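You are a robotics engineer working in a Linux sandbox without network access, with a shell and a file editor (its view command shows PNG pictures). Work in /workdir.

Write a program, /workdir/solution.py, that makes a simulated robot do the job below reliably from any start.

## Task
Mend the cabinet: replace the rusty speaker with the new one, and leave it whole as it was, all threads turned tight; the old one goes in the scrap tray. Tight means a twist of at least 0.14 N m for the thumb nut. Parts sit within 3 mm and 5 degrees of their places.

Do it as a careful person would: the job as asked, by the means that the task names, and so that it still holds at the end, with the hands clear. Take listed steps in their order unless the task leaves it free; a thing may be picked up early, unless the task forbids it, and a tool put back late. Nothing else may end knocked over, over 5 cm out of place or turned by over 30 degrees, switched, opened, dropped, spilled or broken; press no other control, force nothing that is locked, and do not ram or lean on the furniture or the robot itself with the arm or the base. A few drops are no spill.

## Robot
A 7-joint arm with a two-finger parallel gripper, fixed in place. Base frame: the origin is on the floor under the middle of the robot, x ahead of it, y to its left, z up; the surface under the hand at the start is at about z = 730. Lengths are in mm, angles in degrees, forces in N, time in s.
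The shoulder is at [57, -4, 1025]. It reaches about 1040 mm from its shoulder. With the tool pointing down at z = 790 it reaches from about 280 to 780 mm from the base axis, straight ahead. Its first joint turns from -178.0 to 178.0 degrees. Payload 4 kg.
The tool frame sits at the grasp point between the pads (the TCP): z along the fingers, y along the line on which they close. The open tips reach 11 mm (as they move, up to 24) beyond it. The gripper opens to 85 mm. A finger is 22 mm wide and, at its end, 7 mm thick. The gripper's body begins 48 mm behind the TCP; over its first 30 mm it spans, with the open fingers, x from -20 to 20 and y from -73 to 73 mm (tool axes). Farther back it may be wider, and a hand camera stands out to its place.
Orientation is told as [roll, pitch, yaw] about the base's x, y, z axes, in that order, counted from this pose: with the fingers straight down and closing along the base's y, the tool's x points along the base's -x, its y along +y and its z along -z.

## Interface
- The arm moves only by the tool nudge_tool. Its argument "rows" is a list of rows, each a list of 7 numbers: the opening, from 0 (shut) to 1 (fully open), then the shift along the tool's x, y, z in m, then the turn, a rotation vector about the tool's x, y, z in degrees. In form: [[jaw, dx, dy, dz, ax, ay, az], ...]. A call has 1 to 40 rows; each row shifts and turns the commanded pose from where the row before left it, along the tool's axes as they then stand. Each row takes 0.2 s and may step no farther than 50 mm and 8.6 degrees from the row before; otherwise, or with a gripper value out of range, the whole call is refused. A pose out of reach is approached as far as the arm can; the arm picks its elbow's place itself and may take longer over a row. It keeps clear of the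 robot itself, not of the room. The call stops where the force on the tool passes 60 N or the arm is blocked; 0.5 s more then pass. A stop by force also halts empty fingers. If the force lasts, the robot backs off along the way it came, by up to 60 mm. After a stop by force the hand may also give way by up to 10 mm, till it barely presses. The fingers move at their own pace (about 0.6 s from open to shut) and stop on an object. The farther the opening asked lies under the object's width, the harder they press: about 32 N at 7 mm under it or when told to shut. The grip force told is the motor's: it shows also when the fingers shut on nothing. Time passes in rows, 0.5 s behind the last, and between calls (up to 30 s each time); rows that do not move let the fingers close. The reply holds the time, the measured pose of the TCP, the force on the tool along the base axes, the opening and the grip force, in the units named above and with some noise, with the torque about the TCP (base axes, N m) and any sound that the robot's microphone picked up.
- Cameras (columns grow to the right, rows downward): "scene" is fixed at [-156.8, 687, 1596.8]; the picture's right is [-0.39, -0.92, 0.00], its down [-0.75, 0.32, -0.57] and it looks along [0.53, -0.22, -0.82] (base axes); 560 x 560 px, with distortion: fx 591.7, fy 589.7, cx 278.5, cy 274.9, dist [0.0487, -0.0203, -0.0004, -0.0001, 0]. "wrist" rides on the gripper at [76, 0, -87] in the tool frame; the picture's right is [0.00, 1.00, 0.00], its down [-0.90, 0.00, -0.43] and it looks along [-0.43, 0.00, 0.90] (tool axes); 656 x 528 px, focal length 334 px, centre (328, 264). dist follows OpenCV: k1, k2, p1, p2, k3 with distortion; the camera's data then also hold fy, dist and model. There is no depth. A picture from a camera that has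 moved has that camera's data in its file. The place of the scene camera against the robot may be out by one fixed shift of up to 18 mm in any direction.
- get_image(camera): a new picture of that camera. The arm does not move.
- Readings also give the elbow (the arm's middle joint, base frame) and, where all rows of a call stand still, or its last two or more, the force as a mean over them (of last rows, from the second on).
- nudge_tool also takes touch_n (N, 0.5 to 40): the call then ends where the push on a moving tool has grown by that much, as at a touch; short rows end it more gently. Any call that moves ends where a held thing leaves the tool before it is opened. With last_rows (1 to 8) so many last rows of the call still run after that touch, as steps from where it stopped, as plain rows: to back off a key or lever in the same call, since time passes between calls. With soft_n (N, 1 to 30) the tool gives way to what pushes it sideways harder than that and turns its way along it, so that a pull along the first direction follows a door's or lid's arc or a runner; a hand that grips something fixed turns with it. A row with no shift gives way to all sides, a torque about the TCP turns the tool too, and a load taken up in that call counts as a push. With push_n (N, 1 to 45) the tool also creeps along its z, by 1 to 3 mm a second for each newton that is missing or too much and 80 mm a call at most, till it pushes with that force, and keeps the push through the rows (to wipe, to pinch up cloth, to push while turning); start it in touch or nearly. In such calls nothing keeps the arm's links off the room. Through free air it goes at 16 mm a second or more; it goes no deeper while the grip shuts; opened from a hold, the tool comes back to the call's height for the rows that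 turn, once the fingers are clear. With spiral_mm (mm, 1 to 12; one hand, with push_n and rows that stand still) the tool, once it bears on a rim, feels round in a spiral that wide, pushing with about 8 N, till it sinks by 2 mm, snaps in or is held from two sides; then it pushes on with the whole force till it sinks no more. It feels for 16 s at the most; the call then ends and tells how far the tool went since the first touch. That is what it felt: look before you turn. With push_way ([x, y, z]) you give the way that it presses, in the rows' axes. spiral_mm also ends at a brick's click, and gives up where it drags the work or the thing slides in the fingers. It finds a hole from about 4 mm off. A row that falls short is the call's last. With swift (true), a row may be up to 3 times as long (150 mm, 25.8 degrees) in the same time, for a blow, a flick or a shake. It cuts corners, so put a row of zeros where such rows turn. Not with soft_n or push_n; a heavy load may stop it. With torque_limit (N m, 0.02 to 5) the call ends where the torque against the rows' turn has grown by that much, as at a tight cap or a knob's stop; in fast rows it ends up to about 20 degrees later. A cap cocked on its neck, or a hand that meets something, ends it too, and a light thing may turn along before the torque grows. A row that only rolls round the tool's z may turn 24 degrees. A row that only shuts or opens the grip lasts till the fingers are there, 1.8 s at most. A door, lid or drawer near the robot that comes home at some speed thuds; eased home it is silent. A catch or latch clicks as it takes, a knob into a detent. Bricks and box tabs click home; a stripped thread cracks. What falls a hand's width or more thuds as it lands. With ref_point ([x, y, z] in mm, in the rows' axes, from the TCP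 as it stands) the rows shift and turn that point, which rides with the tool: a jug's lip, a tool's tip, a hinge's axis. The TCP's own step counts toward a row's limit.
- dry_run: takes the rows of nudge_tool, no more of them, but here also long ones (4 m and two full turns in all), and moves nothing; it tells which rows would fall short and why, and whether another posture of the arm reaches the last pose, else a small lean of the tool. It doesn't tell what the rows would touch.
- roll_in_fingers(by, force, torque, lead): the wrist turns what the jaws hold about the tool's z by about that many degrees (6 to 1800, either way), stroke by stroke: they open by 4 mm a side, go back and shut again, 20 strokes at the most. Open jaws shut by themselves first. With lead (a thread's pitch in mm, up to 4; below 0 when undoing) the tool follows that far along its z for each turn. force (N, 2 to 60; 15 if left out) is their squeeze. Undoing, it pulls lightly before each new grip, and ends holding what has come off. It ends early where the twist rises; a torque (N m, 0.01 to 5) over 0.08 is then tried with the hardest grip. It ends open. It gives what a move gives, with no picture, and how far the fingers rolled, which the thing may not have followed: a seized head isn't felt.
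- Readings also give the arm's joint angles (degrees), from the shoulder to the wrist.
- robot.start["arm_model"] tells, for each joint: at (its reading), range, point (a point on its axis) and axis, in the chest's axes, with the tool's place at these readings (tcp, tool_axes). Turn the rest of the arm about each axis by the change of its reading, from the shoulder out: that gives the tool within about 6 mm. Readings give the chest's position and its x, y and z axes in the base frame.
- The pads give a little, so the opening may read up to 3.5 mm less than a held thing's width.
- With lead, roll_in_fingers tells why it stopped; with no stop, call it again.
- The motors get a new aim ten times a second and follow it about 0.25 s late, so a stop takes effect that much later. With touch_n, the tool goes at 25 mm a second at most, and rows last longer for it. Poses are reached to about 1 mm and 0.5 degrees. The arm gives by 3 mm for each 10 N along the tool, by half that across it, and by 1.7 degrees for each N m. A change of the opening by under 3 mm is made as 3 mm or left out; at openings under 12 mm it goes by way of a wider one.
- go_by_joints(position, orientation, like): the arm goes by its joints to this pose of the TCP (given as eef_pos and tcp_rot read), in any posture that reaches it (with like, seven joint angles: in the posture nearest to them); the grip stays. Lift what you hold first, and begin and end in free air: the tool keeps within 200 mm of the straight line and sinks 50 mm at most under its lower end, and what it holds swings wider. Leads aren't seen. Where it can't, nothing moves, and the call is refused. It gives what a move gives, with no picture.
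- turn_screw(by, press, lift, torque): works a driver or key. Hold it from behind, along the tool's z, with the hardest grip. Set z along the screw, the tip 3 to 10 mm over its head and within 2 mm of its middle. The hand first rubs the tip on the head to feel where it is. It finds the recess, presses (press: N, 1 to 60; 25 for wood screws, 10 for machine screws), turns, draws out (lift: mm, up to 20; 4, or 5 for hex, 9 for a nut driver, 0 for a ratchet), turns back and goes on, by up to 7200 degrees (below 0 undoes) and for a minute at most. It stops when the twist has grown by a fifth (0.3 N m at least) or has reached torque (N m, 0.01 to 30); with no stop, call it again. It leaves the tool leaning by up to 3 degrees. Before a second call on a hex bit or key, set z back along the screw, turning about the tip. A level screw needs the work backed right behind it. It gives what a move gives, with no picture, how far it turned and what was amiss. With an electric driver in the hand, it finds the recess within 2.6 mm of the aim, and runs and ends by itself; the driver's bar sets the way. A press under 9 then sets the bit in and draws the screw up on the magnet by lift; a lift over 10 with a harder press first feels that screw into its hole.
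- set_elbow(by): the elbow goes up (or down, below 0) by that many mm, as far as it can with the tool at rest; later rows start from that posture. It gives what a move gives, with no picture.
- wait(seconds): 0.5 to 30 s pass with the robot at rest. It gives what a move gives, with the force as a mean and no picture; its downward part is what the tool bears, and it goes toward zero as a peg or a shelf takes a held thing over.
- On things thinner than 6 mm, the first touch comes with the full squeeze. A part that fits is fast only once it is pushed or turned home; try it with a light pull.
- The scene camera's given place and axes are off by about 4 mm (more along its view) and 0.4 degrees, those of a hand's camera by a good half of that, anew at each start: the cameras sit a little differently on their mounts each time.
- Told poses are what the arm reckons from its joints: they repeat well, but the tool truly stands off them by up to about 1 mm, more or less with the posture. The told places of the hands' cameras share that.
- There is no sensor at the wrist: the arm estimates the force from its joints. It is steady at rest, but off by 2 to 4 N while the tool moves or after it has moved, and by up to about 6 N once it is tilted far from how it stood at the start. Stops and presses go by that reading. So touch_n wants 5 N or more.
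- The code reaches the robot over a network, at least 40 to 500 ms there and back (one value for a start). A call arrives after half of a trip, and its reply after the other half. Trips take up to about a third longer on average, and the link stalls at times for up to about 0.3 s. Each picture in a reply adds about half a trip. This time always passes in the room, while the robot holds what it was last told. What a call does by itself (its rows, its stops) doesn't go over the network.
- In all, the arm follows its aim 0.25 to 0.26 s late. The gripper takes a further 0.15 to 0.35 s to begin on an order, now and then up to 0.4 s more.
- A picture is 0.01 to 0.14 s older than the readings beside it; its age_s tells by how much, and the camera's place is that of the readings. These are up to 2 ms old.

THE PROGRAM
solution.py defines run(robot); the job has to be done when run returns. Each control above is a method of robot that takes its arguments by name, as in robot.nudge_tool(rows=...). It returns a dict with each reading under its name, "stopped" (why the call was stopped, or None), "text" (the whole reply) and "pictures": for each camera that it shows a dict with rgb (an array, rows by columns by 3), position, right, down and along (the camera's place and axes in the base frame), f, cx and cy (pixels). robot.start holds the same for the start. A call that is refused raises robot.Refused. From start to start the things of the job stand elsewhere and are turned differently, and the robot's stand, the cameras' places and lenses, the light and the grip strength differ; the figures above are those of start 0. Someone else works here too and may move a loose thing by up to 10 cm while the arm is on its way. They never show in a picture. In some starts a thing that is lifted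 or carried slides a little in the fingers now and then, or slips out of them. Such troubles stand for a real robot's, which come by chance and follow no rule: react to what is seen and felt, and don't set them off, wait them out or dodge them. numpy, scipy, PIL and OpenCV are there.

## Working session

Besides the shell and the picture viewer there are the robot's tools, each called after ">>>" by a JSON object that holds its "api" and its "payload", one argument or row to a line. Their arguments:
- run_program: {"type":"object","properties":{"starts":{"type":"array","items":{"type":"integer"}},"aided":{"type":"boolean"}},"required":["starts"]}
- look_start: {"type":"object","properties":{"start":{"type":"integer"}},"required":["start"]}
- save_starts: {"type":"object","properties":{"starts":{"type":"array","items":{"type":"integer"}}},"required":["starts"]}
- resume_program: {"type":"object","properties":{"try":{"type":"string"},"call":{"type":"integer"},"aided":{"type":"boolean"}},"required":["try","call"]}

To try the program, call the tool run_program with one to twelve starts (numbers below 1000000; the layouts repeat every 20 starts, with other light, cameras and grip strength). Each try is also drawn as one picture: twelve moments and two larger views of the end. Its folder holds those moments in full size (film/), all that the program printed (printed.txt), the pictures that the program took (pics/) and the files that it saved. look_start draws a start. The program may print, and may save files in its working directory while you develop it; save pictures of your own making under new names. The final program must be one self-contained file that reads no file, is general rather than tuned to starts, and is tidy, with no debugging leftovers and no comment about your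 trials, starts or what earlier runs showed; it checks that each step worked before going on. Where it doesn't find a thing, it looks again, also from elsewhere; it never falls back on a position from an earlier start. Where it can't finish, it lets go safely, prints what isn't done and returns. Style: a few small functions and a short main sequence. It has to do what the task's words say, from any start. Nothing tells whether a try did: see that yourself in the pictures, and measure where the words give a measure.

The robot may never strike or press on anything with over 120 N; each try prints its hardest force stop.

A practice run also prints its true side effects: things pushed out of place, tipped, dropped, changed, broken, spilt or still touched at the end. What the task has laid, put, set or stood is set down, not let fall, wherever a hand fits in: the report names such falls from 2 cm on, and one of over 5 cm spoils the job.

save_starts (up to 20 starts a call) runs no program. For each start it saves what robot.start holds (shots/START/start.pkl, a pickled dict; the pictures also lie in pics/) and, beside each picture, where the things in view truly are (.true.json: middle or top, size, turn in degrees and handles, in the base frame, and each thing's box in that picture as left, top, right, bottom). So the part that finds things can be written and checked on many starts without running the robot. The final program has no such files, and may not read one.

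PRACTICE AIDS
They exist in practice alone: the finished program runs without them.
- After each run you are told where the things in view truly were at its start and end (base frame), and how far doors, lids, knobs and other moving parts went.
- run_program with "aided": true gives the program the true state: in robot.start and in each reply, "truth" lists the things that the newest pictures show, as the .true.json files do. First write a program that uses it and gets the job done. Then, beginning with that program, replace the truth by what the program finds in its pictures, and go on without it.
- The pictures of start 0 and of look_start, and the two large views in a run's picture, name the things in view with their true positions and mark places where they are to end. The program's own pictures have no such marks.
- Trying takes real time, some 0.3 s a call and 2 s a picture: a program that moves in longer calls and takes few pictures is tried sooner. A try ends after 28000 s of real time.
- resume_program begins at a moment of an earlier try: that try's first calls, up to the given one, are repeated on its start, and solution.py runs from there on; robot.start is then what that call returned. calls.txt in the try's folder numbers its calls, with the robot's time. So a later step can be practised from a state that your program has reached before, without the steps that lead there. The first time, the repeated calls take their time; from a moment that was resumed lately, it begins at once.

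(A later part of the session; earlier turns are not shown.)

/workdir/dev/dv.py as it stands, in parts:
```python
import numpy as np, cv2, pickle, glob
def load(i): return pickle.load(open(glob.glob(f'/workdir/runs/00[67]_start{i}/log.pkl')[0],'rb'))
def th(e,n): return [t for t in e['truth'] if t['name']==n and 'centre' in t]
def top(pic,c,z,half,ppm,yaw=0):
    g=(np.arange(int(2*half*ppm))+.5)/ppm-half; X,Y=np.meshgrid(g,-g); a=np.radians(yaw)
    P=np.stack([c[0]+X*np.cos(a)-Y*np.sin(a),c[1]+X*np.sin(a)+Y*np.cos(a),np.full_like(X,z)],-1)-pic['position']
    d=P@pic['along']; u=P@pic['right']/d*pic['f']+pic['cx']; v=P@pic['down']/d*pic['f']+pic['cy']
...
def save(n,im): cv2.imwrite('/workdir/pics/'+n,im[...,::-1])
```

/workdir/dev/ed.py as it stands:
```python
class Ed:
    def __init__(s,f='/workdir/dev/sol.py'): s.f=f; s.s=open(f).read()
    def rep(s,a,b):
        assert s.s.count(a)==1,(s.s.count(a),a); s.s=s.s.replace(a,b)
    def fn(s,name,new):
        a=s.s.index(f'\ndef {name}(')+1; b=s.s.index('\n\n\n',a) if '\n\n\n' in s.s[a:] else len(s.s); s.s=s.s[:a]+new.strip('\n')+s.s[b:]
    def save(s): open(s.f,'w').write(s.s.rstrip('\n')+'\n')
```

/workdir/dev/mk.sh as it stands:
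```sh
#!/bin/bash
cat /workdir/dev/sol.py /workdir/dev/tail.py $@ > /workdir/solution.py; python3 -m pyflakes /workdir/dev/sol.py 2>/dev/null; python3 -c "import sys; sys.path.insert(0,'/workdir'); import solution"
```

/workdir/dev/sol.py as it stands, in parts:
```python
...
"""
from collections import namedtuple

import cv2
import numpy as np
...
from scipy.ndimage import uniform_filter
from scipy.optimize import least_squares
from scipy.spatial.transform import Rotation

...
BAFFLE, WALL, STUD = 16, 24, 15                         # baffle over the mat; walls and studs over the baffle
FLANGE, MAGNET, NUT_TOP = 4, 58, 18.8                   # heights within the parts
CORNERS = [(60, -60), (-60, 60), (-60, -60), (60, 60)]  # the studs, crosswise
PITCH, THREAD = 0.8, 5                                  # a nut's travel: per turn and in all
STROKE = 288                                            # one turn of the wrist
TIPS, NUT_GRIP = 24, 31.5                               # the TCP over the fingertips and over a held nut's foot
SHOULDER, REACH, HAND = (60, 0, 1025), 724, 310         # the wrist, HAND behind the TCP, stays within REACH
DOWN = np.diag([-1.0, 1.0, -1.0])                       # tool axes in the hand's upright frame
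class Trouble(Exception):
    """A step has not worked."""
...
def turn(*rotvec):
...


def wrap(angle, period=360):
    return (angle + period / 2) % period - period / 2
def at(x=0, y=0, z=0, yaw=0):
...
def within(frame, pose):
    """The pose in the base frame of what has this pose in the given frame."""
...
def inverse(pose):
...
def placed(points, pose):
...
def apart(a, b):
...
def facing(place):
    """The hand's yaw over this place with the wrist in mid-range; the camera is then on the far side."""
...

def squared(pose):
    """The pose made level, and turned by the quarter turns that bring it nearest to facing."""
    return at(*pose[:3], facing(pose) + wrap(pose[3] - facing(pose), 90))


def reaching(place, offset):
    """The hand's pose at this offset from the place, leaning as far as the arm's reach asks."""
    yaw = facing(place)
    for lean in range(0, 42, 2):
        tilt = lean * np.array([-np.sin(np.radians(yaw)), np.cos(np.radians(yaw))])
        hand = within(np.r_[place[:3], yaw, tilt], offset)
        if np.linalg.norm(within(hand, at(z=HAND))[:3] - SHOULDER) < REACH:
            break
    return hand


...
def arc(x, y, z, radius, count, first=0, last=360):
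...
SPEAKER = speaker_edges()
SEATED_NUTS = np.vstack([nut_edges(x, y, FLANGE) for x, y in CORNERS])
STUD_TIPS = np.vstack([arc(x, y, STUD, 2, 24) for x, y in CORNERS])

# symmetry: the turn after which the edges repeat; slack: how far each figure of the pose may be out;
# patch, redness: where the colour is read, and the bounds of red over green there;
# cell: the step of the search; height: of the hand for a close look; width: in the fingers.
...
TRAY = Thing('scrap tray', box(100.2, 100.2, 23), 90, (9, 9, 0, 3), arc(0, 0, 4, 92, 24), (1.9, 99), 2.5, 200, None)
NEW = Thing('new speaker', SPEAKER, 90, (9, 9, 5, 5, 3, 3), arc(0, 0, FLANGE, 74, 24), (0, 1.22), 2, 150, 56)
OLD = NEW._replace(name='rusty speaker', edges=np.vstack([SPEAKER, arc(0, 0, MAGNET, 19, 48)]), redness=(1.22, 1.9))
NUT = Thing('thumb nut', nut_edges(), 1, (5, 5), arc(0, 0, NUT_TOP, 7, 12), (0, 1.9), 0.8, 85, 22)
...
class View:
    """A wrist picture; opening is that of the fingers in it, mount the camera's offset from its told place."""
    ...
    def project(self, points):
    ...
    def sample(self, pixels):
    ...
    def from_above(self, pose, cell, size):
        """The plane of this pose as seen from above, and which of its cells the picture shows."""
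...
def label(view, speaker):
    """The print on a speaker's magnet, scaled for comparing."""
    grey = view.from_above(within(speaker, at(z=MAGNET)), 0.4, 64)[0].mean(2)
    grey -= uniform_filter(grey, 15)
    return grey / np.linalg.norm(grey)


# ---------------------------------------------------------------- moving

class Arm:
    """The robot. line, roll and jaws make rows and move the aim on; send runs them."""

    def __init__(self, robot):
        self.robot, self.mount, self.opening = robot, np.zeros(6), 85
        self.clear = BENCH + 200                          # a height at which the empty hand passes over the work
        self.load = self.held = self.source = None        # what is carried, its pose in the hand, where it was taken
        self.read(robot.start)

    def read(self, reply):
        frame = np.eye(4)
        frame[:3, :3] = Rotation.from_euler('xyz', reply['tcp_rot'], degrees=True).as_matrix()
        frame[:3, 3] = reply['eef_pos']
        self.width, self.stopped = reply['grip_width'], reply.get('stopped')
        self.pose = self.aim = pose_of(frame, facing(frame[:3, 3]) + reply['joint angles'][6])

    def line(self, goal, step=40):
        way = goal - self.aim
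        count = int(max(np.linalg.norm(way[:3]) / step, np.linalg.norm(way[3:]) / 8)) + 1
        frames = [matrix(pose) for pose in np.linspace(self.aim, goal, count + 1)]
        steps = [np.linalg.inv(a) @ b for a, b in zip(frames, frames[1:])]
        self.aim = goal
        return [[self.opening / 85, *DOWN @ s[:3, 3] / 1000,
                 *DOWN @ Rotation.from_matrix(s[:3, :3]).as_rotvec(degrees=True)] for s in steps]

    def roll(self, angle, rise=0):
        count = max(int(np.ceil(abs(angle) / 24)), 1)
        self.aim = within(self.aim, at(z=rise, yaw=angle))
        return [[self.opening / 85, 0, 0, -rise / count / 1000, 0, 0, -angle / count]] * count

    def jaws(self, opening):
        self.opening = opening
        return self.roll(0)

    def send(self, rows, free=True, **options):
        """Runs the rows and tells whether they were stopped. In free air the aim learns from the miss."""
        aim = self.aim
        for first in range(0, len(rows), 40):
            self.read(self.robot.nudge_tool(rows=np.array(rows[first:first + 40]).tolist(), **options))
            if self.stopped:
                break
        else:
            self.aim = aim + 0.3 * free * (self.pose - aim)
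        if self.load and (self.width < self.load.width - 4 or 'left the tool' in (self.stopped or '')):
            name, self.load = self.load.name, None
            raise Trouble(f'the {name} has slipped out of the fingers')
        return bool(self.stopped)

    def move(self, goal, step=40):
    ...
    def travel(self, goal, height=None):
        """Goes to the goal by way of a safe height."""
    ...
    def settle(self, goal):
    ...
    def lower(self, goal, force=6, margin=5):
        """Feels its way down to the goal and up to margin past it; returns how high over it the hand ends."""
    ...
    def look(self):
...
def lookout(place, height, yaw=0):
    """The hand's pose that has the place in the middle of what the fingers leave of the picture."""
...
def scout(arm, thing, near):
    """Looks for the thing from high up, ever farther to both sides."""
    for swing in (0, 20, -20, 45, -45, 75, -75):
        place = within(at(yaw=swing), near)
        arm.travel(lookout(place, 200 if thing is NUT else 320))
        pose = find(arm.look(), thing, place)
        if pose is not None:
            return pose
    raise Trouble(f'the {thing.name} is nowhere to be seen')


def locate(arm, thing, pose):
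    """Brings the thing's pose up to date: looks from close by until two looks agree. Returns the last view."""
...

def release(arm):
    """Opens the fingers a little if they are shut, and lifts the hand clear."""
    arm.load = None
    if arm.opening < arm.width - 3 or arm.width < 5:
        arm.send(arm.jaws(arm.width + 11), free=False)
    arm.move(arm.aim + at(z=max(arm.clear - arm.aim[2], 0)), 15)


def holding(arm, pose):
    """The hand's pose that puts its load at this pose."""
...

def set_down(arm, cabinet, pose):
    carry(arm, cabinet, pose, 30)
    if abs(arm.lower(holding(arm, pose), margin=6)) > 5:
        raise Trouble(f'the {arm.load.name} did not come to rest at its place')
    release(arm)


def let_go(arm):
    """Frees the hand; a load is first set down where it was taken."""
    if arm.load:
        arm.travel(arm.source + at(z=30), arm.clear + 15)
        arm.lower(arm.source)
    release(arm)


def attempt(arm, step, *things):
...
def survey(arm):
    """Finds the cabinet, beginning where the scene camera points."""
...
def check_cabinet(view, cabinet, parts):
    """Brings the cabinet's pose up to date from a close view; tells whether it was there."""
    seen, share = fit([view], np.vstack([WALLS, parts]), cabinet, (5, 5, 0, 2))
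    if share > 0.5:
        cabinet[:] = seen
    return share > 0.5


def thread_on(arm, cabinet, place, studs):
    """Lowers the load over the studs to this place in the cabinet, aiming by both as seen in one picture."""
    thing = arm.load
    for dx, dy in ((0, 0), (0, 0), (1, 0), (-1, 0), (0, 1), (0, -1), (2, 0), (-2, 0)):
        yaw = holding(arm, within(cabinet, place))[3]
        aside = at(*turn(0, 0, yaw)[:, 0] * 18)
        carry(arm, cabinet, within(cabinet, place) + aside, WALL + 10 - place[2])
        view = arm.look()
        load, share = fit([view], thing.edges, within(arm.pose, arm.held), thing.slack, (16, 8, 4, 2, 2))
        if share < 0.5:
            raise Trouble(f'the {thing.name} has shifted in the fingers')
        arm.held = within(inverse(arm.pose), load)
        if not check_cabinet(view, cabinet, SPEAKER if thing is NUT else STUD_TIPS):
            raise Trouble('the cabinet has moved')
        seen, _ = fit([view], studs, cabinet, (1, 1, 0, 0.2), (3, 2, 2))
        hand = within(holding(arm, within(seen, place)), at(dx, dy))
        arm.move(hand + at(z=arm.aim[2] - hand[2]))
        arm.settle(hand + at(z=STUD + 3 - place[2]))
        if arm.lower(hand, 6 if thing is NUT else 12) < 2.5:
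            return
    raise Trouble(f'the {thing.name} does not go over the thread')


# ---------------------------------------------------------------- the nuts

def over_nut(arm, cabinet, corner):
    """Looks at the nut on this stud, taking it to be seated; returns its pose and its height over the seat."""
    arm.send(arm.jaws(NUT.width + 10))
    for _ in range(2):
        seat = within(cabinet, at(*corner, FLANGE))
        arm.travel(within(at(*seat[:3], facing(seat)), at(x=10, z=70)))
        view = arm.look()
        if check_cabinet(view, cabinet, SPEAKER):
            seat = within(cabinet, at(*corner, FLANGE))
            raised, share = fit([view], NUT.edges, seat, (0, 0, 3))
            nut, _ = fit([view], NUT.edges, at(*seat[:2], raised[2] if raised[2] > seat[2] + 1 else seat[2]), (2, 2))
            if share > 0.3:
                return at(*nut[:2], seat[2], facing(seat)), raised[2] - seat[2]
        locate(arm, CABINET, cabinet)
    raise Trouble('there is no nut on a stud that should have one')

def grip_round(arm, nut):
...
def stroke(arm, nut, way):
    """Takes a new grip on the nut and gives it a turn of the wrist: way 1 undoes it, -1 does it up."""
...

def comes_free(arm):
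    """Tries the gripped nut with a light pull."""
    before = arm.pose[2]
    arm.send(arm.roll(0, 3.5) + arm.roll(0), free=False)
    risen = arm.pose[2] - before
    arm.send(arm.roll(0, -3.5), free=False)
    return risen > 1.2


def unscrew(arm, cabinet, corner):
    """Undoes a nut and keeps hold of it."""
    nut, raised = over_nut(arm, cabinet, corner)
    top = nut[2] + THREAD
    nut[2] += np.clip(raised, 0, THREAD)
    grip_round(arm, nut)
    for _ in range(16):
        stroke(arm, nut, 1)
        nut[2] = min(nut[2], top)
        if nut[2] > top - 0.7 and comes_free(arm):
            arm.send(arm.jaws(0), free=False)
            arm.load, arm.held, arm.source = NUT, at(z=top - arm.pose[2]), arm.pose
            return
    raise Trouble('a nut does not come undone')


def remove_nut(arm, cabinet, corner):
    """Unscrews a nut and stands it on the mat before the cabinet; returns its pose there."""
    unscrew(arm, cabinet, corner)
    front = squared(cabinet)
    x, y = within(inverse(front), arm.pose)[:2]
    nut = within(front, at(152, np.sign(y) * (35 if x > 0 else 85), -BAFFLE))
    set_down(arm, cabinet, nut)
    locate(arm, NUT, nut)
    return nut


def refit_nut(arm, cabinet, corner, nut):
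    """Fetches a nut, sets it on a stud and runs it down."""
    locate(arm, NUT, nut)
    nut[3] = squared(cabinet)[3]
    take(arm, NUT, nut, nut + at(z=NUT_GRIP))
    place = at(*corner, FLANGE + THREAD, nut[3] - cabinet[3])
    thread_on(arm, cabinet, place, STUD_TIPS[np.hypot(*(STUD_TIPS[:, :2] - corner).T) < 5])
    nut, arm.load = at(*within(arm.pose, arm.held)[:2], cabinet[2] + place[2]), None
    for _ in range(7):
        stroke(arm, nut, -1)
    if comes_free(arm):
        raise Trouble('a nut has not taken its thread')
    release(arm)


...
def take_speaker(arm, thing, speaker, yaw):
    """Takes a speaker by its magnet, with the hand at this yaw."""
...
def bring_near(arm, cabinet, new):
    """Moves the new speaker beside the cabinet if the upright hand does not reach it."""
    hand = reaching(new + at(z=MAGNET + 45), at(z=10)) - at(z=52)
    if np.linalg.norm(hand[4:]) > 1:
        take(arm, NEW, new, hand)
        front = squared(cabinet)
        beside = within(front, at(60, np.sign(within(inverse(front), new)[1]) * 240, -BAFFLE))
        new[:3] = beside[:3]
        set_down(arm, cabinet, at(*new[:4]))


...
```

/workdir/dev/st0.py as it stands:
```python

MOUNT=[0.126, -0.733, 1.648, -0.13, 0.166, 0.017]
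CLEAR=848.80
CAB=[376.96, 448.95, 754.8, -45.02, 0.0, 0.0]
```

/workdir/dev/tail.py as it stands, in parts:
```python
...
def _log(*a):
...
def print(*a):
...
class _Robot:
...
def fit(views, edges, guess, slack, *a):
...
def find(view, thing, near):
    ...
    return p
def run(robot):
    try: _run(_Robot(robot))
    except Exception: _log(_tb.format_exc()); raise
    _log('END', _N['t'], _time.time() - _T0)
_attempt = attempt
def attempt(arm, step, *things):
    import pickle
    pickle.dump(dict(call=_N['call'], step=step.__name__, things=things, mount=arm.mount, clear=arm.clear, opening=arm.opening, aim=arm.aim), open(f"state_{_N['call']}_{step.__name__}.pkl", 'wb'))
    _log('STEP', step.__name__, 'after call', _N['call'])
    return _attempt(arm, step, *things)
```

View /workdir/pics/m.png

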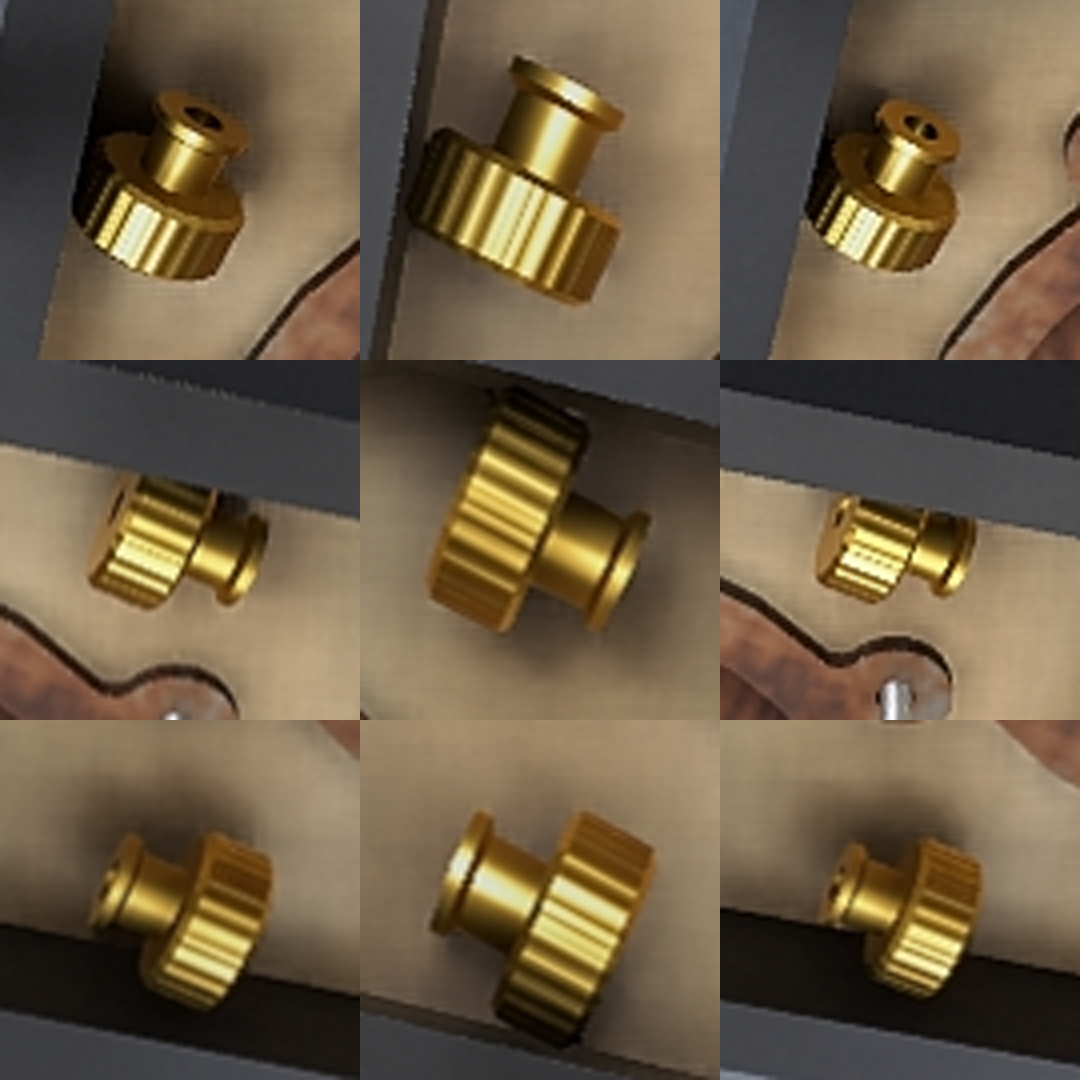

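```bash
cd /workdir/dev; cat > t9.py <<'EOF'
from sol import *
import pickle
from dv import save, load
T=[]
for i in range(20):
    L=load(i); e=L[3]; rgb=cv2.GaussianBlur(e['pic']['rgb'].astype('f4'),(0,0),0.7)[:296]
    b=(rgb[...,1]-rgb[...,2])/(rgb[...,1]+10)
    print(i,np.percentile(b,[50,90,97,99.5]).round(2),end=' | ')
    if i%2==0: T.append(cv2.resize(np.hstack([rgb,np.repeat(np.clip(b*300,0,255)[...,None],3,2)]).astype('u1'),None,fx=.6,fy=.6,interpolation=cv2.INTER_AREA))
save('m.png',np.vstack([np.hstack(T[i:i+2]) for i in range(0,10,2)]))
EOF
python3 t9.py
```

```text
0 [0.19 0.22 0.26 0.53] | 1 [0.15 0.21 0.25 0.51] | 2 [0.22 0.26 0.29 0.55] | 3 [0.18 0.29 0.33 0.58] | 4 [0.15 0.23 0.27 0.54] | 5 [0.21 0.25 0.29 0.55] | 6 [0.11 0.25 0.3  0.56] | 7 [0.13 0.18 0.22 0.49] | 8 [0.21 0.26 0.3  0.55] | 9 [0.17 0.2  0.23 0.51] | 10 [0.18 0.23 0.27 0.52] | 11 [0.22 0.27 0.31 0.55] | 12 [0.16 0.19 0.22 0.5 ] | 13 [0.01 0.2  0.23 0.51] | 14 [0.12 0.24 0.27 0.53] | 15 [0.17 0.22 0.25 0.51] | 16 [0.18 0.26 0.3  0.55] | 17 [0.14 0.19 0.22 0.5 ] | 18 [0.2  0.25 0.28 0.54] | 19 [0.18 0.25 0.28 0.54] | 
```

View /workdir/pics/m.png

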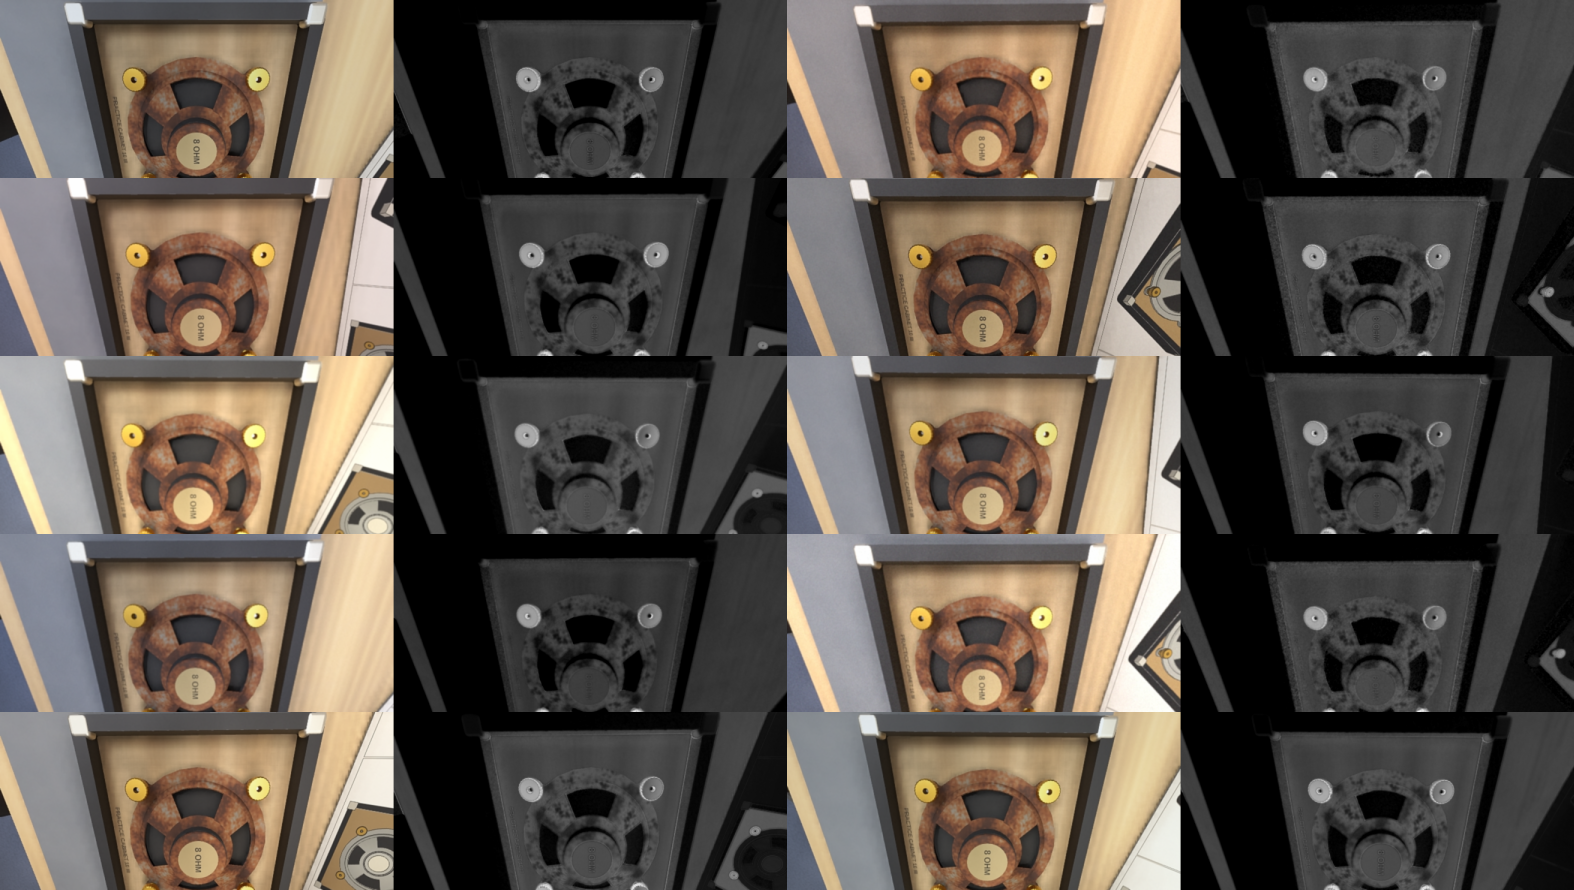

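```bash
cd /workdir/dev; cat > t10.py <<'EOF'
from sol import *
import pickle, time
from dv import save
from scipy.optimize import minimize
NUT_BODY = np.array([np.vstack([arc(0, 0, z - NUT_TOP / 2, radius, 16)[:, :3] for z in ends])
                     for radius, *ends in ((6, 0, 2), (4.5, 2, 10), (11, 10, 18.4))])
def brass(rgb):
    return np.clip(((rgb[..., 1] - rgb[..., 2]) / (rgb[..., 1] + 10) - 0.33) / 0.12, 0, 1)
def outline(view, figures):
    axis=figures[3:]/np.linalg.norm(figures[3:])
    side=np.cross(axis,[.6,.8,.01]); side/=np.linalg.norm(side)
    return view.project(figures[:3]+NUT_BODY@np.array([side,np.cross(axis,side),axis]))
def silhouette(views, near):
    corners=[np.round(v.project(near[:3]))-64 for v in views]
    grid=np.dstack(np.meshgrid(*[np.arange(128)]*2))
    maps=[brass(v.sample(grid+c))-0.35 for v,c in zip(views,corners)]
    def miss(figures):
        total=0
        for view,corner,weights in zip(views,corners,maps):
            mask=np.zeros((128,128),np.uint8)
            for part in outline(view,figures)-corner:
                cv2.fillConvexPoly(mask,cv2.convexHull((part*16).astype(np.int32)),1,shift=4)
            total-=(weights*mask).sum()
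        return total
    axes=[(0,0,1),(0,0,-1),*arc(0,0,0,1,6)[:,:3]]
    R=[]
    for axis in axes:
        s=np.r_[near[:3],10*np.array(axis)]
        r=minimize(miss,s,method='Nelder-Mead',options=dict(initial_simplex=np.vstack([s,s+5*np.eye(6)]),xatol=.2,fatol=5)); R.append(r)
    return sorted(R,key=lambda r:r.fun)
if __name__=='__main__':
    np.set_printoptions(precision=2,suppress=True)
    L=pickle.load(open('/workdir/runs/014_start0/log.pkl','rb'))
    V=[View(e['pic'],e['w'],e['mount']) for e in L[1:]]
    for idx in ((0,1,3,6),(0,1,6),(1,2,5,8)):
        t=time.time(); R=silhouette([V[i] for i in idx],at(350,550,765)); print(idx,time.time()-t)
        for r in R[:5]: print(round(r.fun),r.nfev,r.x[:3],r.x[3:]/np.linalg.norm(r.x[3:]))
    T=[]
    for v in V:
        u=np.round(v.project(np.array([347,553,766.])))
        im=cv2.resize(cv2.getRectSubPix(v.picture['rgb'],(91,91),tuple(map(float,u))),None,fx=3,fy=3,interpolation=cv2.INTER_CUBIC)
        for p in outline(v,R[0].x): cv2.polylines(im,[cv2.convexHull(((p-u+45.5)*3).astype('i4'))],True,(0,255,0))
        T.append(im)
    save('m.png',np.vstack([np.hstack(T[i:i+3]) for i in (0,3,6)]))
EOF
python3 t10.py
```

```text
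(0, 1, 3, 6) 0.9029009342193604
-2496 116 [346.65 553.87 766.3 ] [-0.84 -0.54 -0.07]
-2494 127 [346.61 554.04 766.64] [-0.84 -0.54 -0.06]
-2149 122 [344.2  553.82 767.34] [ 0.85 -0.49  0.21]
-2130 142 [345.61 551.15 766.58] [-0.15  0.98 -0.16]
-2105 110 [345.75 551.39 767.74] [-0.14  0.98  0.12]
(0, 1, 6) 0.9793217182159424
-2103 101 [346.61 553.86 766.56] [-0.85 -0.53 -0.05]
-2088 138 [346.37 553.7  765.43] [-0.85 -0.52 -0.05]
-1845 134 [344.44 553.71 768.24] [ 0.86 -0.49  0.14]
-1807 94 [345.66 551.3  766.71] [-0.13  0.99  0.11]
-1764 119 [345.34 552.44 761.15] [0.02 0.12 0.99]
(1, 2, 5, 8) 0.9263505935668945
-2064 121 [346.53 553.86 765.94] [-0.85 -0.53 -0.05]
-2060 112 [346.52 553.9  766.16] [-0.85 -0.52 -0.07]
-1732 116 [343.82 554.16 765.99] [ 0.79 -0.51  0.34]
-1721 106 [345.7  551.62 766.35] [-0.11  0.99  0.1 ]
-1717 168 [345.81 551.51 767.17] [-0.1   0.99 -0.01]
```

View /workdir/pics/m.png

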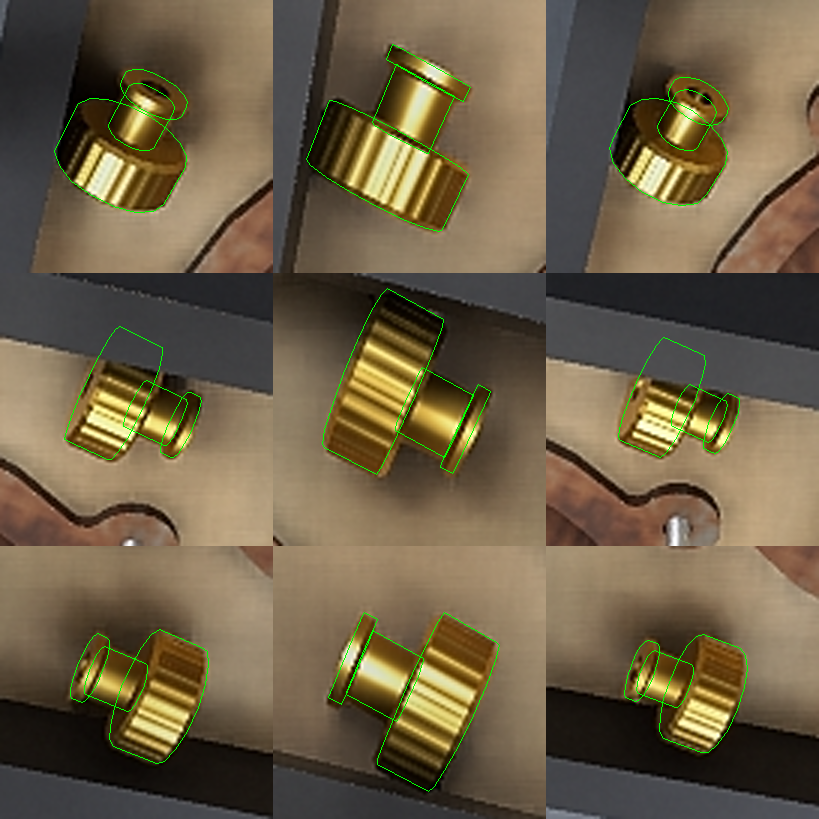

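```bash
cd /workdir/dev; cp sol.py sol_v1.py; cat > e1.py <<'EOF'
from ed import *
e=Ed()
e.rep("from scipy.optimize import least_squares\n","from scipy.optimize import least_squares, minimize\n")
e.rep("from collections import namedtuple\n","from collections import namedtuple\nfrom contextlib import suppress\n")
e.rep("STROKE = 288                                            # one turn of the wrist\n",
"STROKE = 288                                            # one turn of the wrist\nPARKING = (92, 38)                                      # where a nut waits on the baffle, beside its stud\n")
e.fn('squared','''
def squared(pose, step=90):
    """The pose made level, and turned by as many steps as bring it nearest to facing."""
    return at(*pose[:3], facing(pose) + wrap(pose[3] - facing(pose), step))


def leaning(pose, lean):
    """The level pose with its z leaning toward its x."""
    return np.r_[pose[:4], lean * turn(0, 0, pose[3])[:2, 1]]
''')
e.fn('reaching','''
def reaching(place, offset):
    """The hand's pose at this offset from the place, leaning as far as the arm's reach asks."""
    for lean in range(0, 42, 2):
        hand = within(leaning(at(*place[:3], facing(place)), lean), offset)
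        if np.linalg.norm(within(hand, at(z=HAND))[:3] - SHOULDER) < REACH:
            break
    return hand
''')
e.rep("STUD_TIPS = np.vstack([arc(x, y, STUD, 2, 24) for x, y in CORNERS])\n",
"""STUD_TIPS = np.vstack([arc(x, y, STUD, 2, 24) for x, y in CORNERS])
NUT_BODY = np.array([np.vstack([arc(0, 0, z - NUT_TOP / 2, radius, 16)[:, :3] for z in ends])
                     for radius, *ends in ((6, 0, 2), (4.5, 2, 10), (11, 10, 18.4))])   # collar, neck and head
""")
e.rep('''    return grey / np.linalg.norm(grey)
''','''    return grey / np.linalg.norm(grey)


def brass(rgb):
    return np.clip(((rgb[..., 1] - rgb[..., 2]) / (rgb[..., 1] + 10) - 0.33) / 0.12, 0, 1)


def glint(view, cabinet, near, others):
    """A place round near, and not behind the cabinet, that shows brass and is none of the others; or None."""
    plane = at(*near[:2], cabinet[2] + 10)
    top, shown = view.from_above(plane, 2, 300)
    places = plane[:3] + np.dstack(np.meshgrid(*[np.arange(-300, 300, 2)] * 2, 0))
    shown &= placed(places, inverse(squared(cabinet)))[..., 0] > -140
    for other in others:
        shown &= apart(places.T, other).T > 18
    blobs = uniform_filter(brass(top) * shown, 9) * (1 - apart(places.T, near).T / 800)
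    return at(*places.reshape(-1, 3)[blobs.argmax()]) if blobs.max() > 0.12 else None


def nut_body(middle, axis):
    axis = axis / np.linalg.norm(axis)
    return middle + NUT_BODY @ Rotation.align_vectors([axis], [[0, 0, 1]])[0].as_matrix().T


def fit_body(views, near):
    """The middle and axis at which a nut best covers the brass in the views, and how well it does."""
    corners = [np.round(view.project(near[:3])) - 64 for view in views]
    crops = [view.sample(corner + np.dstack(np.meshgrid(*[np.arange(128)] * 2))) for view, corner in zip(views, corners)]
    weights = np.array([brass(crop) - 0.35 * (crop[..., 2] < 200) for crop in crops])

    def covered(figures):
        body, masks = nut_body(figures[:3], figures[3:]), np.zeros(weights.shape, np.uint8)
        for view, corner, mask in zip(views, corners, masks):
            for part in view.project(body) - corner:
                cv2.fillConvexPoly(mask, cv2.convexHull((part * 16).astype(np.int32)), 1, shift=4)
        return weights[masks > 0]

    starts = [np.r_[near[:3], axis] for axis in ((0, 0, 10), (0, 0, -10), *arc(0, 0, 0, 10, 8)[:, :3])]
    best = min((minimize(lambda figures: -covered(figures).sum(), start, method='Nelder-Mead',
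                         options=dict(initial_simplex=start + 5 * np.eye(7, 6), xatol=0.2, fatol=5))
                for start in starts), key=lambda result: result.fun).x
    return best[:3], best[3:] / np.linalg.norm(best[3:]), covered(best).mean()
''')
e.rep("""        self.load = self.held = self.source = None        # what is carried, its pose in the hand, where it was taken
""","""        self.load = self.place = None                     # what is carried, and its pose, which is kept up to date
        self.held = self.home = None                      # its pose in the hand, and where it may be set down
""")
e.rep("np.linalg.norm(way[3:]) / 8))","np.linalg.norm(way[3:]) / 7.2))")
e.rep("""        if self.load and (self.width < self.load.width - 4 or 'left the tool' in (self.stopped or '')):
            name, self.load = self.load.name, None
            raise Trouble(f'the {name} has slipped out of the fingers')
""","""        if self.load:
            self.place[:] = within(self.pose, self.held)
            if self.width < self.load.width - 7 or 'left the tool' in (self.stopped or ''):
                name, self.load = self.load.name, None
                raise Trouble(f'the {name} has slipped out of the fingers')
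""")
e.rep("lookout(place, 200 if thing is NUT else 320)","lookout(place, 320)")
e.fn('take','''
def lift(arm, thing, pose, home):
    """Draws the gripped thing slowly up from its pose."""
    arm.load, arm.place, arm.held, arm.home = thing, pose, within(inverse(arm.pose), pose), home
    if arm.send(arm.line(arm.aim + at(z=STUD + 4), 3), touch_n=20):
        arm.load = None
        raise Trouble(f'the {thing.name} is caught')


def take(arm, thing, pose, hand):
    """Goes down round the thing, shuts the fingers on it and lifts it."""
    arm.send(arm.jaws(thing.width + (12 if thing is NUT else 16)))
    arm.travel(hand + at(z=30))
    if arm.lower(hand, margin=0) > 3:
        raise Trouble(f'the fingers did not get round the {thing.name}')
    arm.settle(at(z=max(arm.pose[2] - hand[2], 0) * bool(arm.stopped)) + hand)
    arm.send(arm.jaws(0), free=False)
    if abs(arm.width - thing.width) > 5.5:
        raise Trouble(f'the fingers have missed the {thing.name}')
    lift(arm, thing, pose, pose.copy())
''')
e.fn('carry','''
def carry(arm, pose, height):
    """Carries the load, with its underside at this height, till it hangs over the pose."""
    arm.travel(holding(arm, pose + at(z=height - pose[2])), height - arm.held[2])
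''')
e.fn('set_down','''
def set_down(arm, pose, height):
    carry(arm, pose, height)
    if abs(arm.lower(holding(arm, pose), margin=6)) > 5:
        raise Trouble(f'the {arm.load.name} did not come to rest at its place')
    release(arm)
''')
e.fn('let_go','''
def let_go(arm):
    """Frees the hand; a load is first set down."""
    if arm.load:
        carry(arm, arm.home, arm.clear - (TIPS + 2 if arm.load is NUT else MAGNET))
        arm.lower(holding(arm, arm.home), margin=10)
    release(arm)
''')
e.fn('attempt','''
def attempt(arm, step, *things):
    """Runs a step, up to six times if it goes wrong."""
    for count in range(6):
        try:
            if count:
                let_go(arm)
            return step(arm, *things)
        except Trouble as trouble:
            if count == 5:
                raise
            print(f'Trying again: {trouble}.')
''')
e.rep("""    if share > 0.5:
        cabinet[:] = seen
    return share > 0.5""","""    if share > 0.35:
        cabinet[:] = seen
    return share > 0.35""")
e.fn('thread_on','''
def thread_on(arm, cabinet, place, studs):
    """Lowers the load over the studs to this place in the cabinet, aiming by both as seen in one picture."""
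    thing, gripped = arm.load, arm.held
    for dx, dy in ((0, 0), *arc(0, 0, 0, 0.9, 6, -30, 330)[[3, 0, 2, 5, 4, 1], :2], *arc(0, 0, 0, 1.8, 9)[:, :2]):
        yaw = holding(arm, within(cabinet, place))[3]
        aside = at(*turn(0, 0, yaw)[:, 0] * 18)
        carry(arm, within(cabinet, place) + aside, cabinet[2] + (STUD + 7 if thing is NUT else WALL + 10))
        view = arm.look()
        load, share = fit([view], thing.edges, within(arm.pose, arm.held), thing.slack, (16, 8, 4, 2, 2))
        arm.held = within(inverse(arm.pose), load)
        if share < 0.5 or thing is NUT and apart(arm.held, gripped) > 2:
            arm.held = gripped
            raise Trouble(f'the {thing.name} has shifted in the fingers')
        if not check_cabinet(view, cabinet, SPEAKER if thing is NUT else STUD_TIPS):
            raise Trouble('the cabinet has moved')
        seen, _ = fit([view], studs, cabinet, (1, 1, 0, 0.2), (3, 2, 2))
        hand = within(holding(arm, within(seen, place)), at(dx, dy))
        arm.move(hand + at(z=arm.aim[2] - hand[2]))
        arm.settle(hand + at(z=STUD + 3 - place[2]))
        if arm.lower(hand, 6 if thing is NUT else 12) < 2.5:
            return
    raise Trouble(f'the {thing.name} does not go over the thread')


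# ---------------------------------------------------------------- a nut that has got away

def parking(cabinet, corner):
    """Where the nut of this stud waits, turned so that the fingers close along the wall."""
    return squared(within(cabinet, at(*np.sign(corner) * PARKING)), 180)


def stray_nut(arm, cabinet, nut, others):
    """Finds a nut however it lies, and tells how far its head is up, from 1 to -1.

    Its pose is made a level one, under its middle and with x toward its head.
    """
    arm.send(arm.jaws(85))
    for x, y in ((0, 0), (120, 0), (-40, 90), (-40, -90), (120, 250), (120, -250)):
        arm.travel(lookout(within(squared(at(*nut[:2], *cabinet[2:4])), at(x, y)), 200))
        place = glint(arm.look(), cabinet, nut, others)
        if place is not None:
            views = []
            for yaw, back in ((-120, 0), (0, 70), (0, 0), (120, 0)):
                arm.travel(reaching(place, within(at(yaw=yaw), at(x=back, z=85))))
                views.append(arm.look())
            middle, axis, cover = fit_body(views, place)
            if cover > 0.3:
                nut[:] = at(*middle[:2], nut_body(middle, axis)[..., 2].min(), facing(-axis))
                return axis[2]
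    raise Trouble('a nut is nowhere to be seen')


def finger_room(cabinet, hand, others):
    """How far the fingers, open for a nut, are from the walls, the speaker, its studs and the other nuts."""
    tips = placed(np.array([(x, y, 0) for x in (-11, -4, 4, 11) for y in (-24, -17, 17, 24)]), hand).T
    x, y, _ = abs(placed(tips.T, inverse(cabinet)).T)
    return np.min([abs(np.maximum(x - 114, y - 104)) - 6, np.hypot(x - 108, y - 98) - 7, np.hypot(x, y) - 66,
                   np.hypot(x - 60, y - 60) - 3, *(apart(tips, other) - 11 for other in others)])


def best_grasp(cabinet, nut, up, others):
    """The upright hand's pose that has most room round a stray nut, and is square to it if it lies."""
    def worth(hand):
        askew = abs(wrap(hand[3] - nut[3], 90)) * (abs(up) < 0.9)
        return min(finger_room(cabinet, hand, others), 2) - askew / 40 - apart(hand, nut) / 10

    first = facing(nut) + wrap(nut[3] - facing(nut), 5)
    return max((within(at(*nut[:3], first + yaw), at(x=shift, z=NUT_GRIP - 2.75 * (1 - up)))
                for yaw in range(-90, 90, 5) for shift in (0, -4, 4)), key=worth)


def tumble(arm, nut, up):
    """Raises a nut's head by a quarter turn: takes it with the hand leaning one way, sets it down leaning the other."""
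    tips, end = within(nut, at(x=2.5 + 9.5 * up, z=7)), within(leaning(nut + at(z=12), 60), at(z=TIPS))
    take(arm, NUT, nut, within(leaning(tips, 30), at(z=TIPS, yaw=180 * np.sign(facing(nut) - nut[3]))))
    arm.move(end + at(z=22))
    arm.lower(end, margin=8)
    release(arm)


def retrieve(arm, cabinet, corner, loose, spot):
    """Brings a stray nut to its parking place; one that has fallen over is first set upright at the free spot."""
    nut, others = loose[corner], [loose.get(c, within(cabinet, at(*c))) for c in CORNERS if c != corner]
    spot = max((at(*spot[:3], facing(spot) + side) for side in (70, -70)),
               key=lambda pose: apart(within(pose, at(x=100)), cabinet))
    for _ in range(10):
        up = stray_nut(arm, cabinet, nut, others)
        nut[3] = spot[3] + wrap(nut[3] - spot[3]) * (up > -0.9)
        if up < 0.95 and apart(nut, spot) < 40 and abs(nut[3] - spot[3]) < 20:
            tumble(arm, nut, up)
            continue
        hand = best_grasp(cabinet, nut, up, others)
        if up >= 0.95:
            goal, nut[3] = parking(cabinet, corner), hand[3]
        else:
            swing = wrap(hand[3] + spot[3] - nut[3] - facing(spot))
            goal = at(*spot[:3], facing(spot) + np.clip(swing, -STROKE / 2, STROKE / 2) + nut[3] - hand[3])
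        beside = min(apart(place, cabinet) for place in np.linspace(nut, goal)) > 60
        take(arm, NUT, nut, hand)
        set_down(arm, goal, cabinet[2] + (WALL if beside else MAGNET) + 10)
        if up >= 0.95:
            return
    raise Trouble('a nut does not stay upright')


def parked_nut(arm, cabinet, corner, loose, spot):
    """Sees that this stud's nut stands at its parking place, and returns its pose."""
    for _ in range(3):
        place = parking(cabinet, corner)
        if np.linalg.norm((loose[corner] - place)[:3]) < 6:
            arm.travel(lookout(place, NUT.height))
            seen = find(arm.look(), NUT, place)
            if seen is not None and apart(seen, place) < 4:
                loose[corner][:] = at(*seen[:3], place[3])
                return loose[corner]
        retrieve(arm, cabinet, corner, loose, spot)
    raise Trouble('a nut does not stay at its parking place')
''')
e.fn('comes_free','''
def comes_free(arm):
    """Tries the gripped nut with a light pull."""
    before = arm.pose[2]
    arm.send(arm.roll(0, 3.5) + arm.roll(0), free=False)
    if arm.pose[2] > before + 1.2:
        return True
    arm.send(arm.roll(0, -3.5), free=False)
    return False
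''')
e.fn('unscrew','''
def unscrew(arm, cabinet, corner):
    """Undoes a nut and keeps hold of it; returns its pose."""
    nut, raised = over_nut(arm, cabinet, corner)
    top = nut[2] + THREAD
    nut[2] += np.clip(raised, 0, THREAD)
    grip_round(arm, nut)
    for _ in range(16):
        stroke(arm, nut, 1)
        nut[2], grip = min(nut[2], top), at(z=top - arm.pose[2])
        if nut[2] > top - 0.7 and comes_free(arm):
            arm.send(arm.jaws(0), free=False)
            return within(arm.pose, grip)
    raise Trouble('a nut does not come undone')
''')
e.fn('remove_nut','''
def remove_nut(arm, cabinet, corner, loose, spot):
    """Unscrews a nut and stands it beside its stud. loose has the poses of the nuts that are off their studs."""
    if corner not in loose:
        loose[corner] = unscrew(arm, cabinet, corner)
        lift(arm, NUT, loose[corner], parking(cabinet, corner))
        set_down(arm, parking(cabinet, corner), cabinet[2] + STUD + 7)
    parked_nut(arm, cabinet, corner, loose, spot)
''')
e.fn('refit_nut','''
def refit_nut(arm, cabinet, corner, loose, spot):
    """Sets a nut on its stud and runs it down."""
    if corner in loose:
        nut = parked_nut(arm, cabinet, corner, loose, spot)
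        place = at(*corner, FLANGE + THREAD, nut[3] - cabinet[3])
        take(arm, NUT, nut, nut + at(z=NUT_GRIP))
        thread_on(arm, cabinet, place, STUD_TIPS[apart(STUD_TIPS.T, corner) < 5])
        nut, arm.load = at(*loose.pop(corner)[:2], cabinet[2] + place[2]), None
    else:
        nut, raised = over_nut(arm, cabinet, corner)
        nut[2] += np.clip(raised, 0, THREAD)
        grip_round(arm, nut)
    for _ in range(round((nut[2] - cabinet[2] - FLANGE) / (PITCH * STROKE / 360) - 0.8)):
        stroke(arm, nut, -1)
    if arm.opening < NUT.width and comes_free(arm):
        raise Trouble('a nut has not taken its thread')
    release(arm)
''')
e.fn('scrap','''
def scrap(arm, cabinet, old, tray):
    """Lifts the rusty speaker off its studs and lays it in the tray."""
    locate(arm, TRAY, tray)
    locate(arm, OLD, old)
    old[3] = squared(old)[3]
    take_speaker(arm, OLD, old, old[3])
    set_down(arm, squared(tray) + at(z=4), cabinet[2] + WALL + 10)
    locate(arm, TRAY, tray)
    locate(arm, OLD, old)
    if apart(old, tray) > 25 or old[2] > tray[2] + 9:
        raise Trouble('the rusty speaker does not lie in the tray')
''')
e.rep("""        new[:3] = beside[:3]
        set_down(arm, cabinet, at(*new[:4]))""","""        set_down(arm, at(*beside[:3], new[3]), cabinet[2] + WALL + 10)""")
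e.rep("""    release(arm)
    new[:] = cabinet
""","""    release(arm)
""")
e.fn('run','''
def run(robot):
    arm, loose = Arm(robot), {}
    to_do = ['take the nuts off', 'scrap the rusty speaker', 'fit the new one', 'put the nuts on', 'tighten them']
    try:
        cabinet = survey(arm)
        print_of_old = attempt(arm, calibrate, cabinet)
        tray = scout(arm, TRAY, cabinet - at(z=BAFFLE))
        for corner in CORNERS:
            attempt(arm, remove_nut, cabinet, corner, loose, tray + at(z=4))
        to_do.pop(0)
        attempt(arm, scrap, cabinet, cabinet.copy(), tray)
        to_do.pop(0)
        new = scout(arm, NEW, cabinet - at(z=BAFFLE))
        attempt(arm, fit_new, cabinet, new.copy(), print_of_old)
        to_do.pop(0)
        for corner in CORNERS:
            attempt(arm, refit_nut, cabinet, corner, loose, new)
        to_do.pop(0)
        for corner in CORNERS:
            attempt(arm, tighten, cabinet, corner)
        print('The new speaker is in, its nuts are tight, and the rusty one is in the tray.')
    except (Trouble, robot.Refused) as trouble:
        print(f'Stopped: {trouble}. Not done: {", ".join(to_do)}.')
    with suppress(Trouble, robot.Refused):
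        attempt(arm, let_go)
        arm.move(reaching(arm.aim + at(z=150), at()))
''')
e.save()
EOF
python3 e1.py; cat >> tail.py <<'EOF'
_fit_body, _glint, _best_grasp = fit_body, glint, best_grasp
def fit_body(views, near):
    t = _time.time(); r = _fit_body(views, near); _log('   body', *r, f'{_time.time() - t:.1f}s'); return r
def glint(*a):
    r = _glint(*a); _log('   glint', r); return r
def best_grasp(cabinet, nut, up, others):
    r = _best_grasp(cabinet, nut, up, others); _log('   grasp', nut, up, r, 'room', finger_room(cabinet, r, others)); return r
EOF
cat > t11.py <<'EOF'
from sol import *
import pickle, time
from st0 import *
np.set_printoptions(precision=2,suppress=True)
L=pickle.load(open('/workdir/runs/014_start0/log.pkl','rb')); cab=np.array(CAB)
V=[View(e['pic'],e['w'],e['mount']) for e in L]
others=[at(292,448),at(295,316),at(462,448)]
p=glint(V[0],cab,at(377,533,790),others); print(p)
t=time.time(); m,a,c=fit_body([V[i] for i in (1,2,4,7)],p); print(m,a,c,time.time()-t)
nut=at(*m[:2], nut_body(m,a)[...,2].min(), facing(-a)); h=best_grasp(cab,nut,a[2],others); print(nut,h,finger_room(cab,h,others))
print([parking(cab,c) for c in CORNERS])
EOF
python3 t11.py
```

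```text
[343.  553.  764.8   0.    0.    0. ]
[346.56 553.97 766.56] [-0.84 -0.54 -0.06] 0.4097049025740383 0.8636941909790039
[ 346.56  553.97  755.05 -147.56    0.      0.  ] [348.99 550.8  783.63 -52.56   0.     0.  ] 2.131579026981626
[array([ 415.11,  357.01,  754.8 , -225.02,    0.  ,    0.  ]), array([338.81, 540.89, 754.8 , -45.02,   0.  ,   0.  ]), array([285.05, 487.17, 754.8 , -45.02,   0.  ,   0.  ]), array([ 468.87,  410.73,  754.8 , -225.02,    0.  ,    0.  ])]
```

```bash
cd /workdir/dev; cat > e2.py <<'EOF'
from ed import *
e=Ed()
e.rep('''def squared(pose, step=90):
    """The pose made level, and turned by as many steps as bring it nearest to facing."""
    return at(*pose[:3], facing(pose) + wrap(pose[3] - facing(pose), step))''','''def squared(pose):
    """The pose made level, and turned by the quarter turns that bring it nearest to facing."""
    return at(*pose[:3], facing(pose) + wrap(pose[3] - facing(pose), 90))''')
e.rep('''    return squared(within(cabinet, at(*np.sign(corner) * PARKING)), 180)''','''    place = within(cabinet, at(*np.sign(corner) * PARKING))
    return at(*place[:3], facing(place) + 45 + wrap(place[3] - facing(place) - 45, 180))''')
e.rep("cover > 0.3:","cover > 0.2:")
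e.rep("at(x=2.5 + 9.5 * up, z=7)","at(x=2.5 + 9.5 * min(up, 0), z=7)")
e.save()
EOF
python3 e2.py; cat > h2.py <<'EOF'


def run(robot):
    robot = _Robot(robot)
    arm = Arm(robot)
    arm.mount, arm.clear, arm.opening = np.array(MOUNT), CLEAR, 11
    cabinet = np.array(CAB); corner = (-60, 60)
    loose = {(60, -60): at(295, 316, 739), corner: at(374, 531, 790)}
    try:
        attempt(arm, remove_nut, cabinet, corner, loose, at(555, 263, 742.8))
    except Exception:
        _log(_tb.format_exc()); raise
EOF
cd ..; dev/mk.sh dev/st0.py dev/h2.py; cat > dev/lg.sh <<'EOF'
#!/bin/bash
sed -E "s/ \[[0-9]+\] / /; s/\('(scrap|print|leafl|Leafl|grey )[^)]*\),? ?//g; s/stopped in row ([0-9]+): the force on the tool changed.*/TOUCH \1/; s/\.0([],])/\1/g" "$@"
EOF
chmod +x dev/lg.sh
```

```text
(no output)
```

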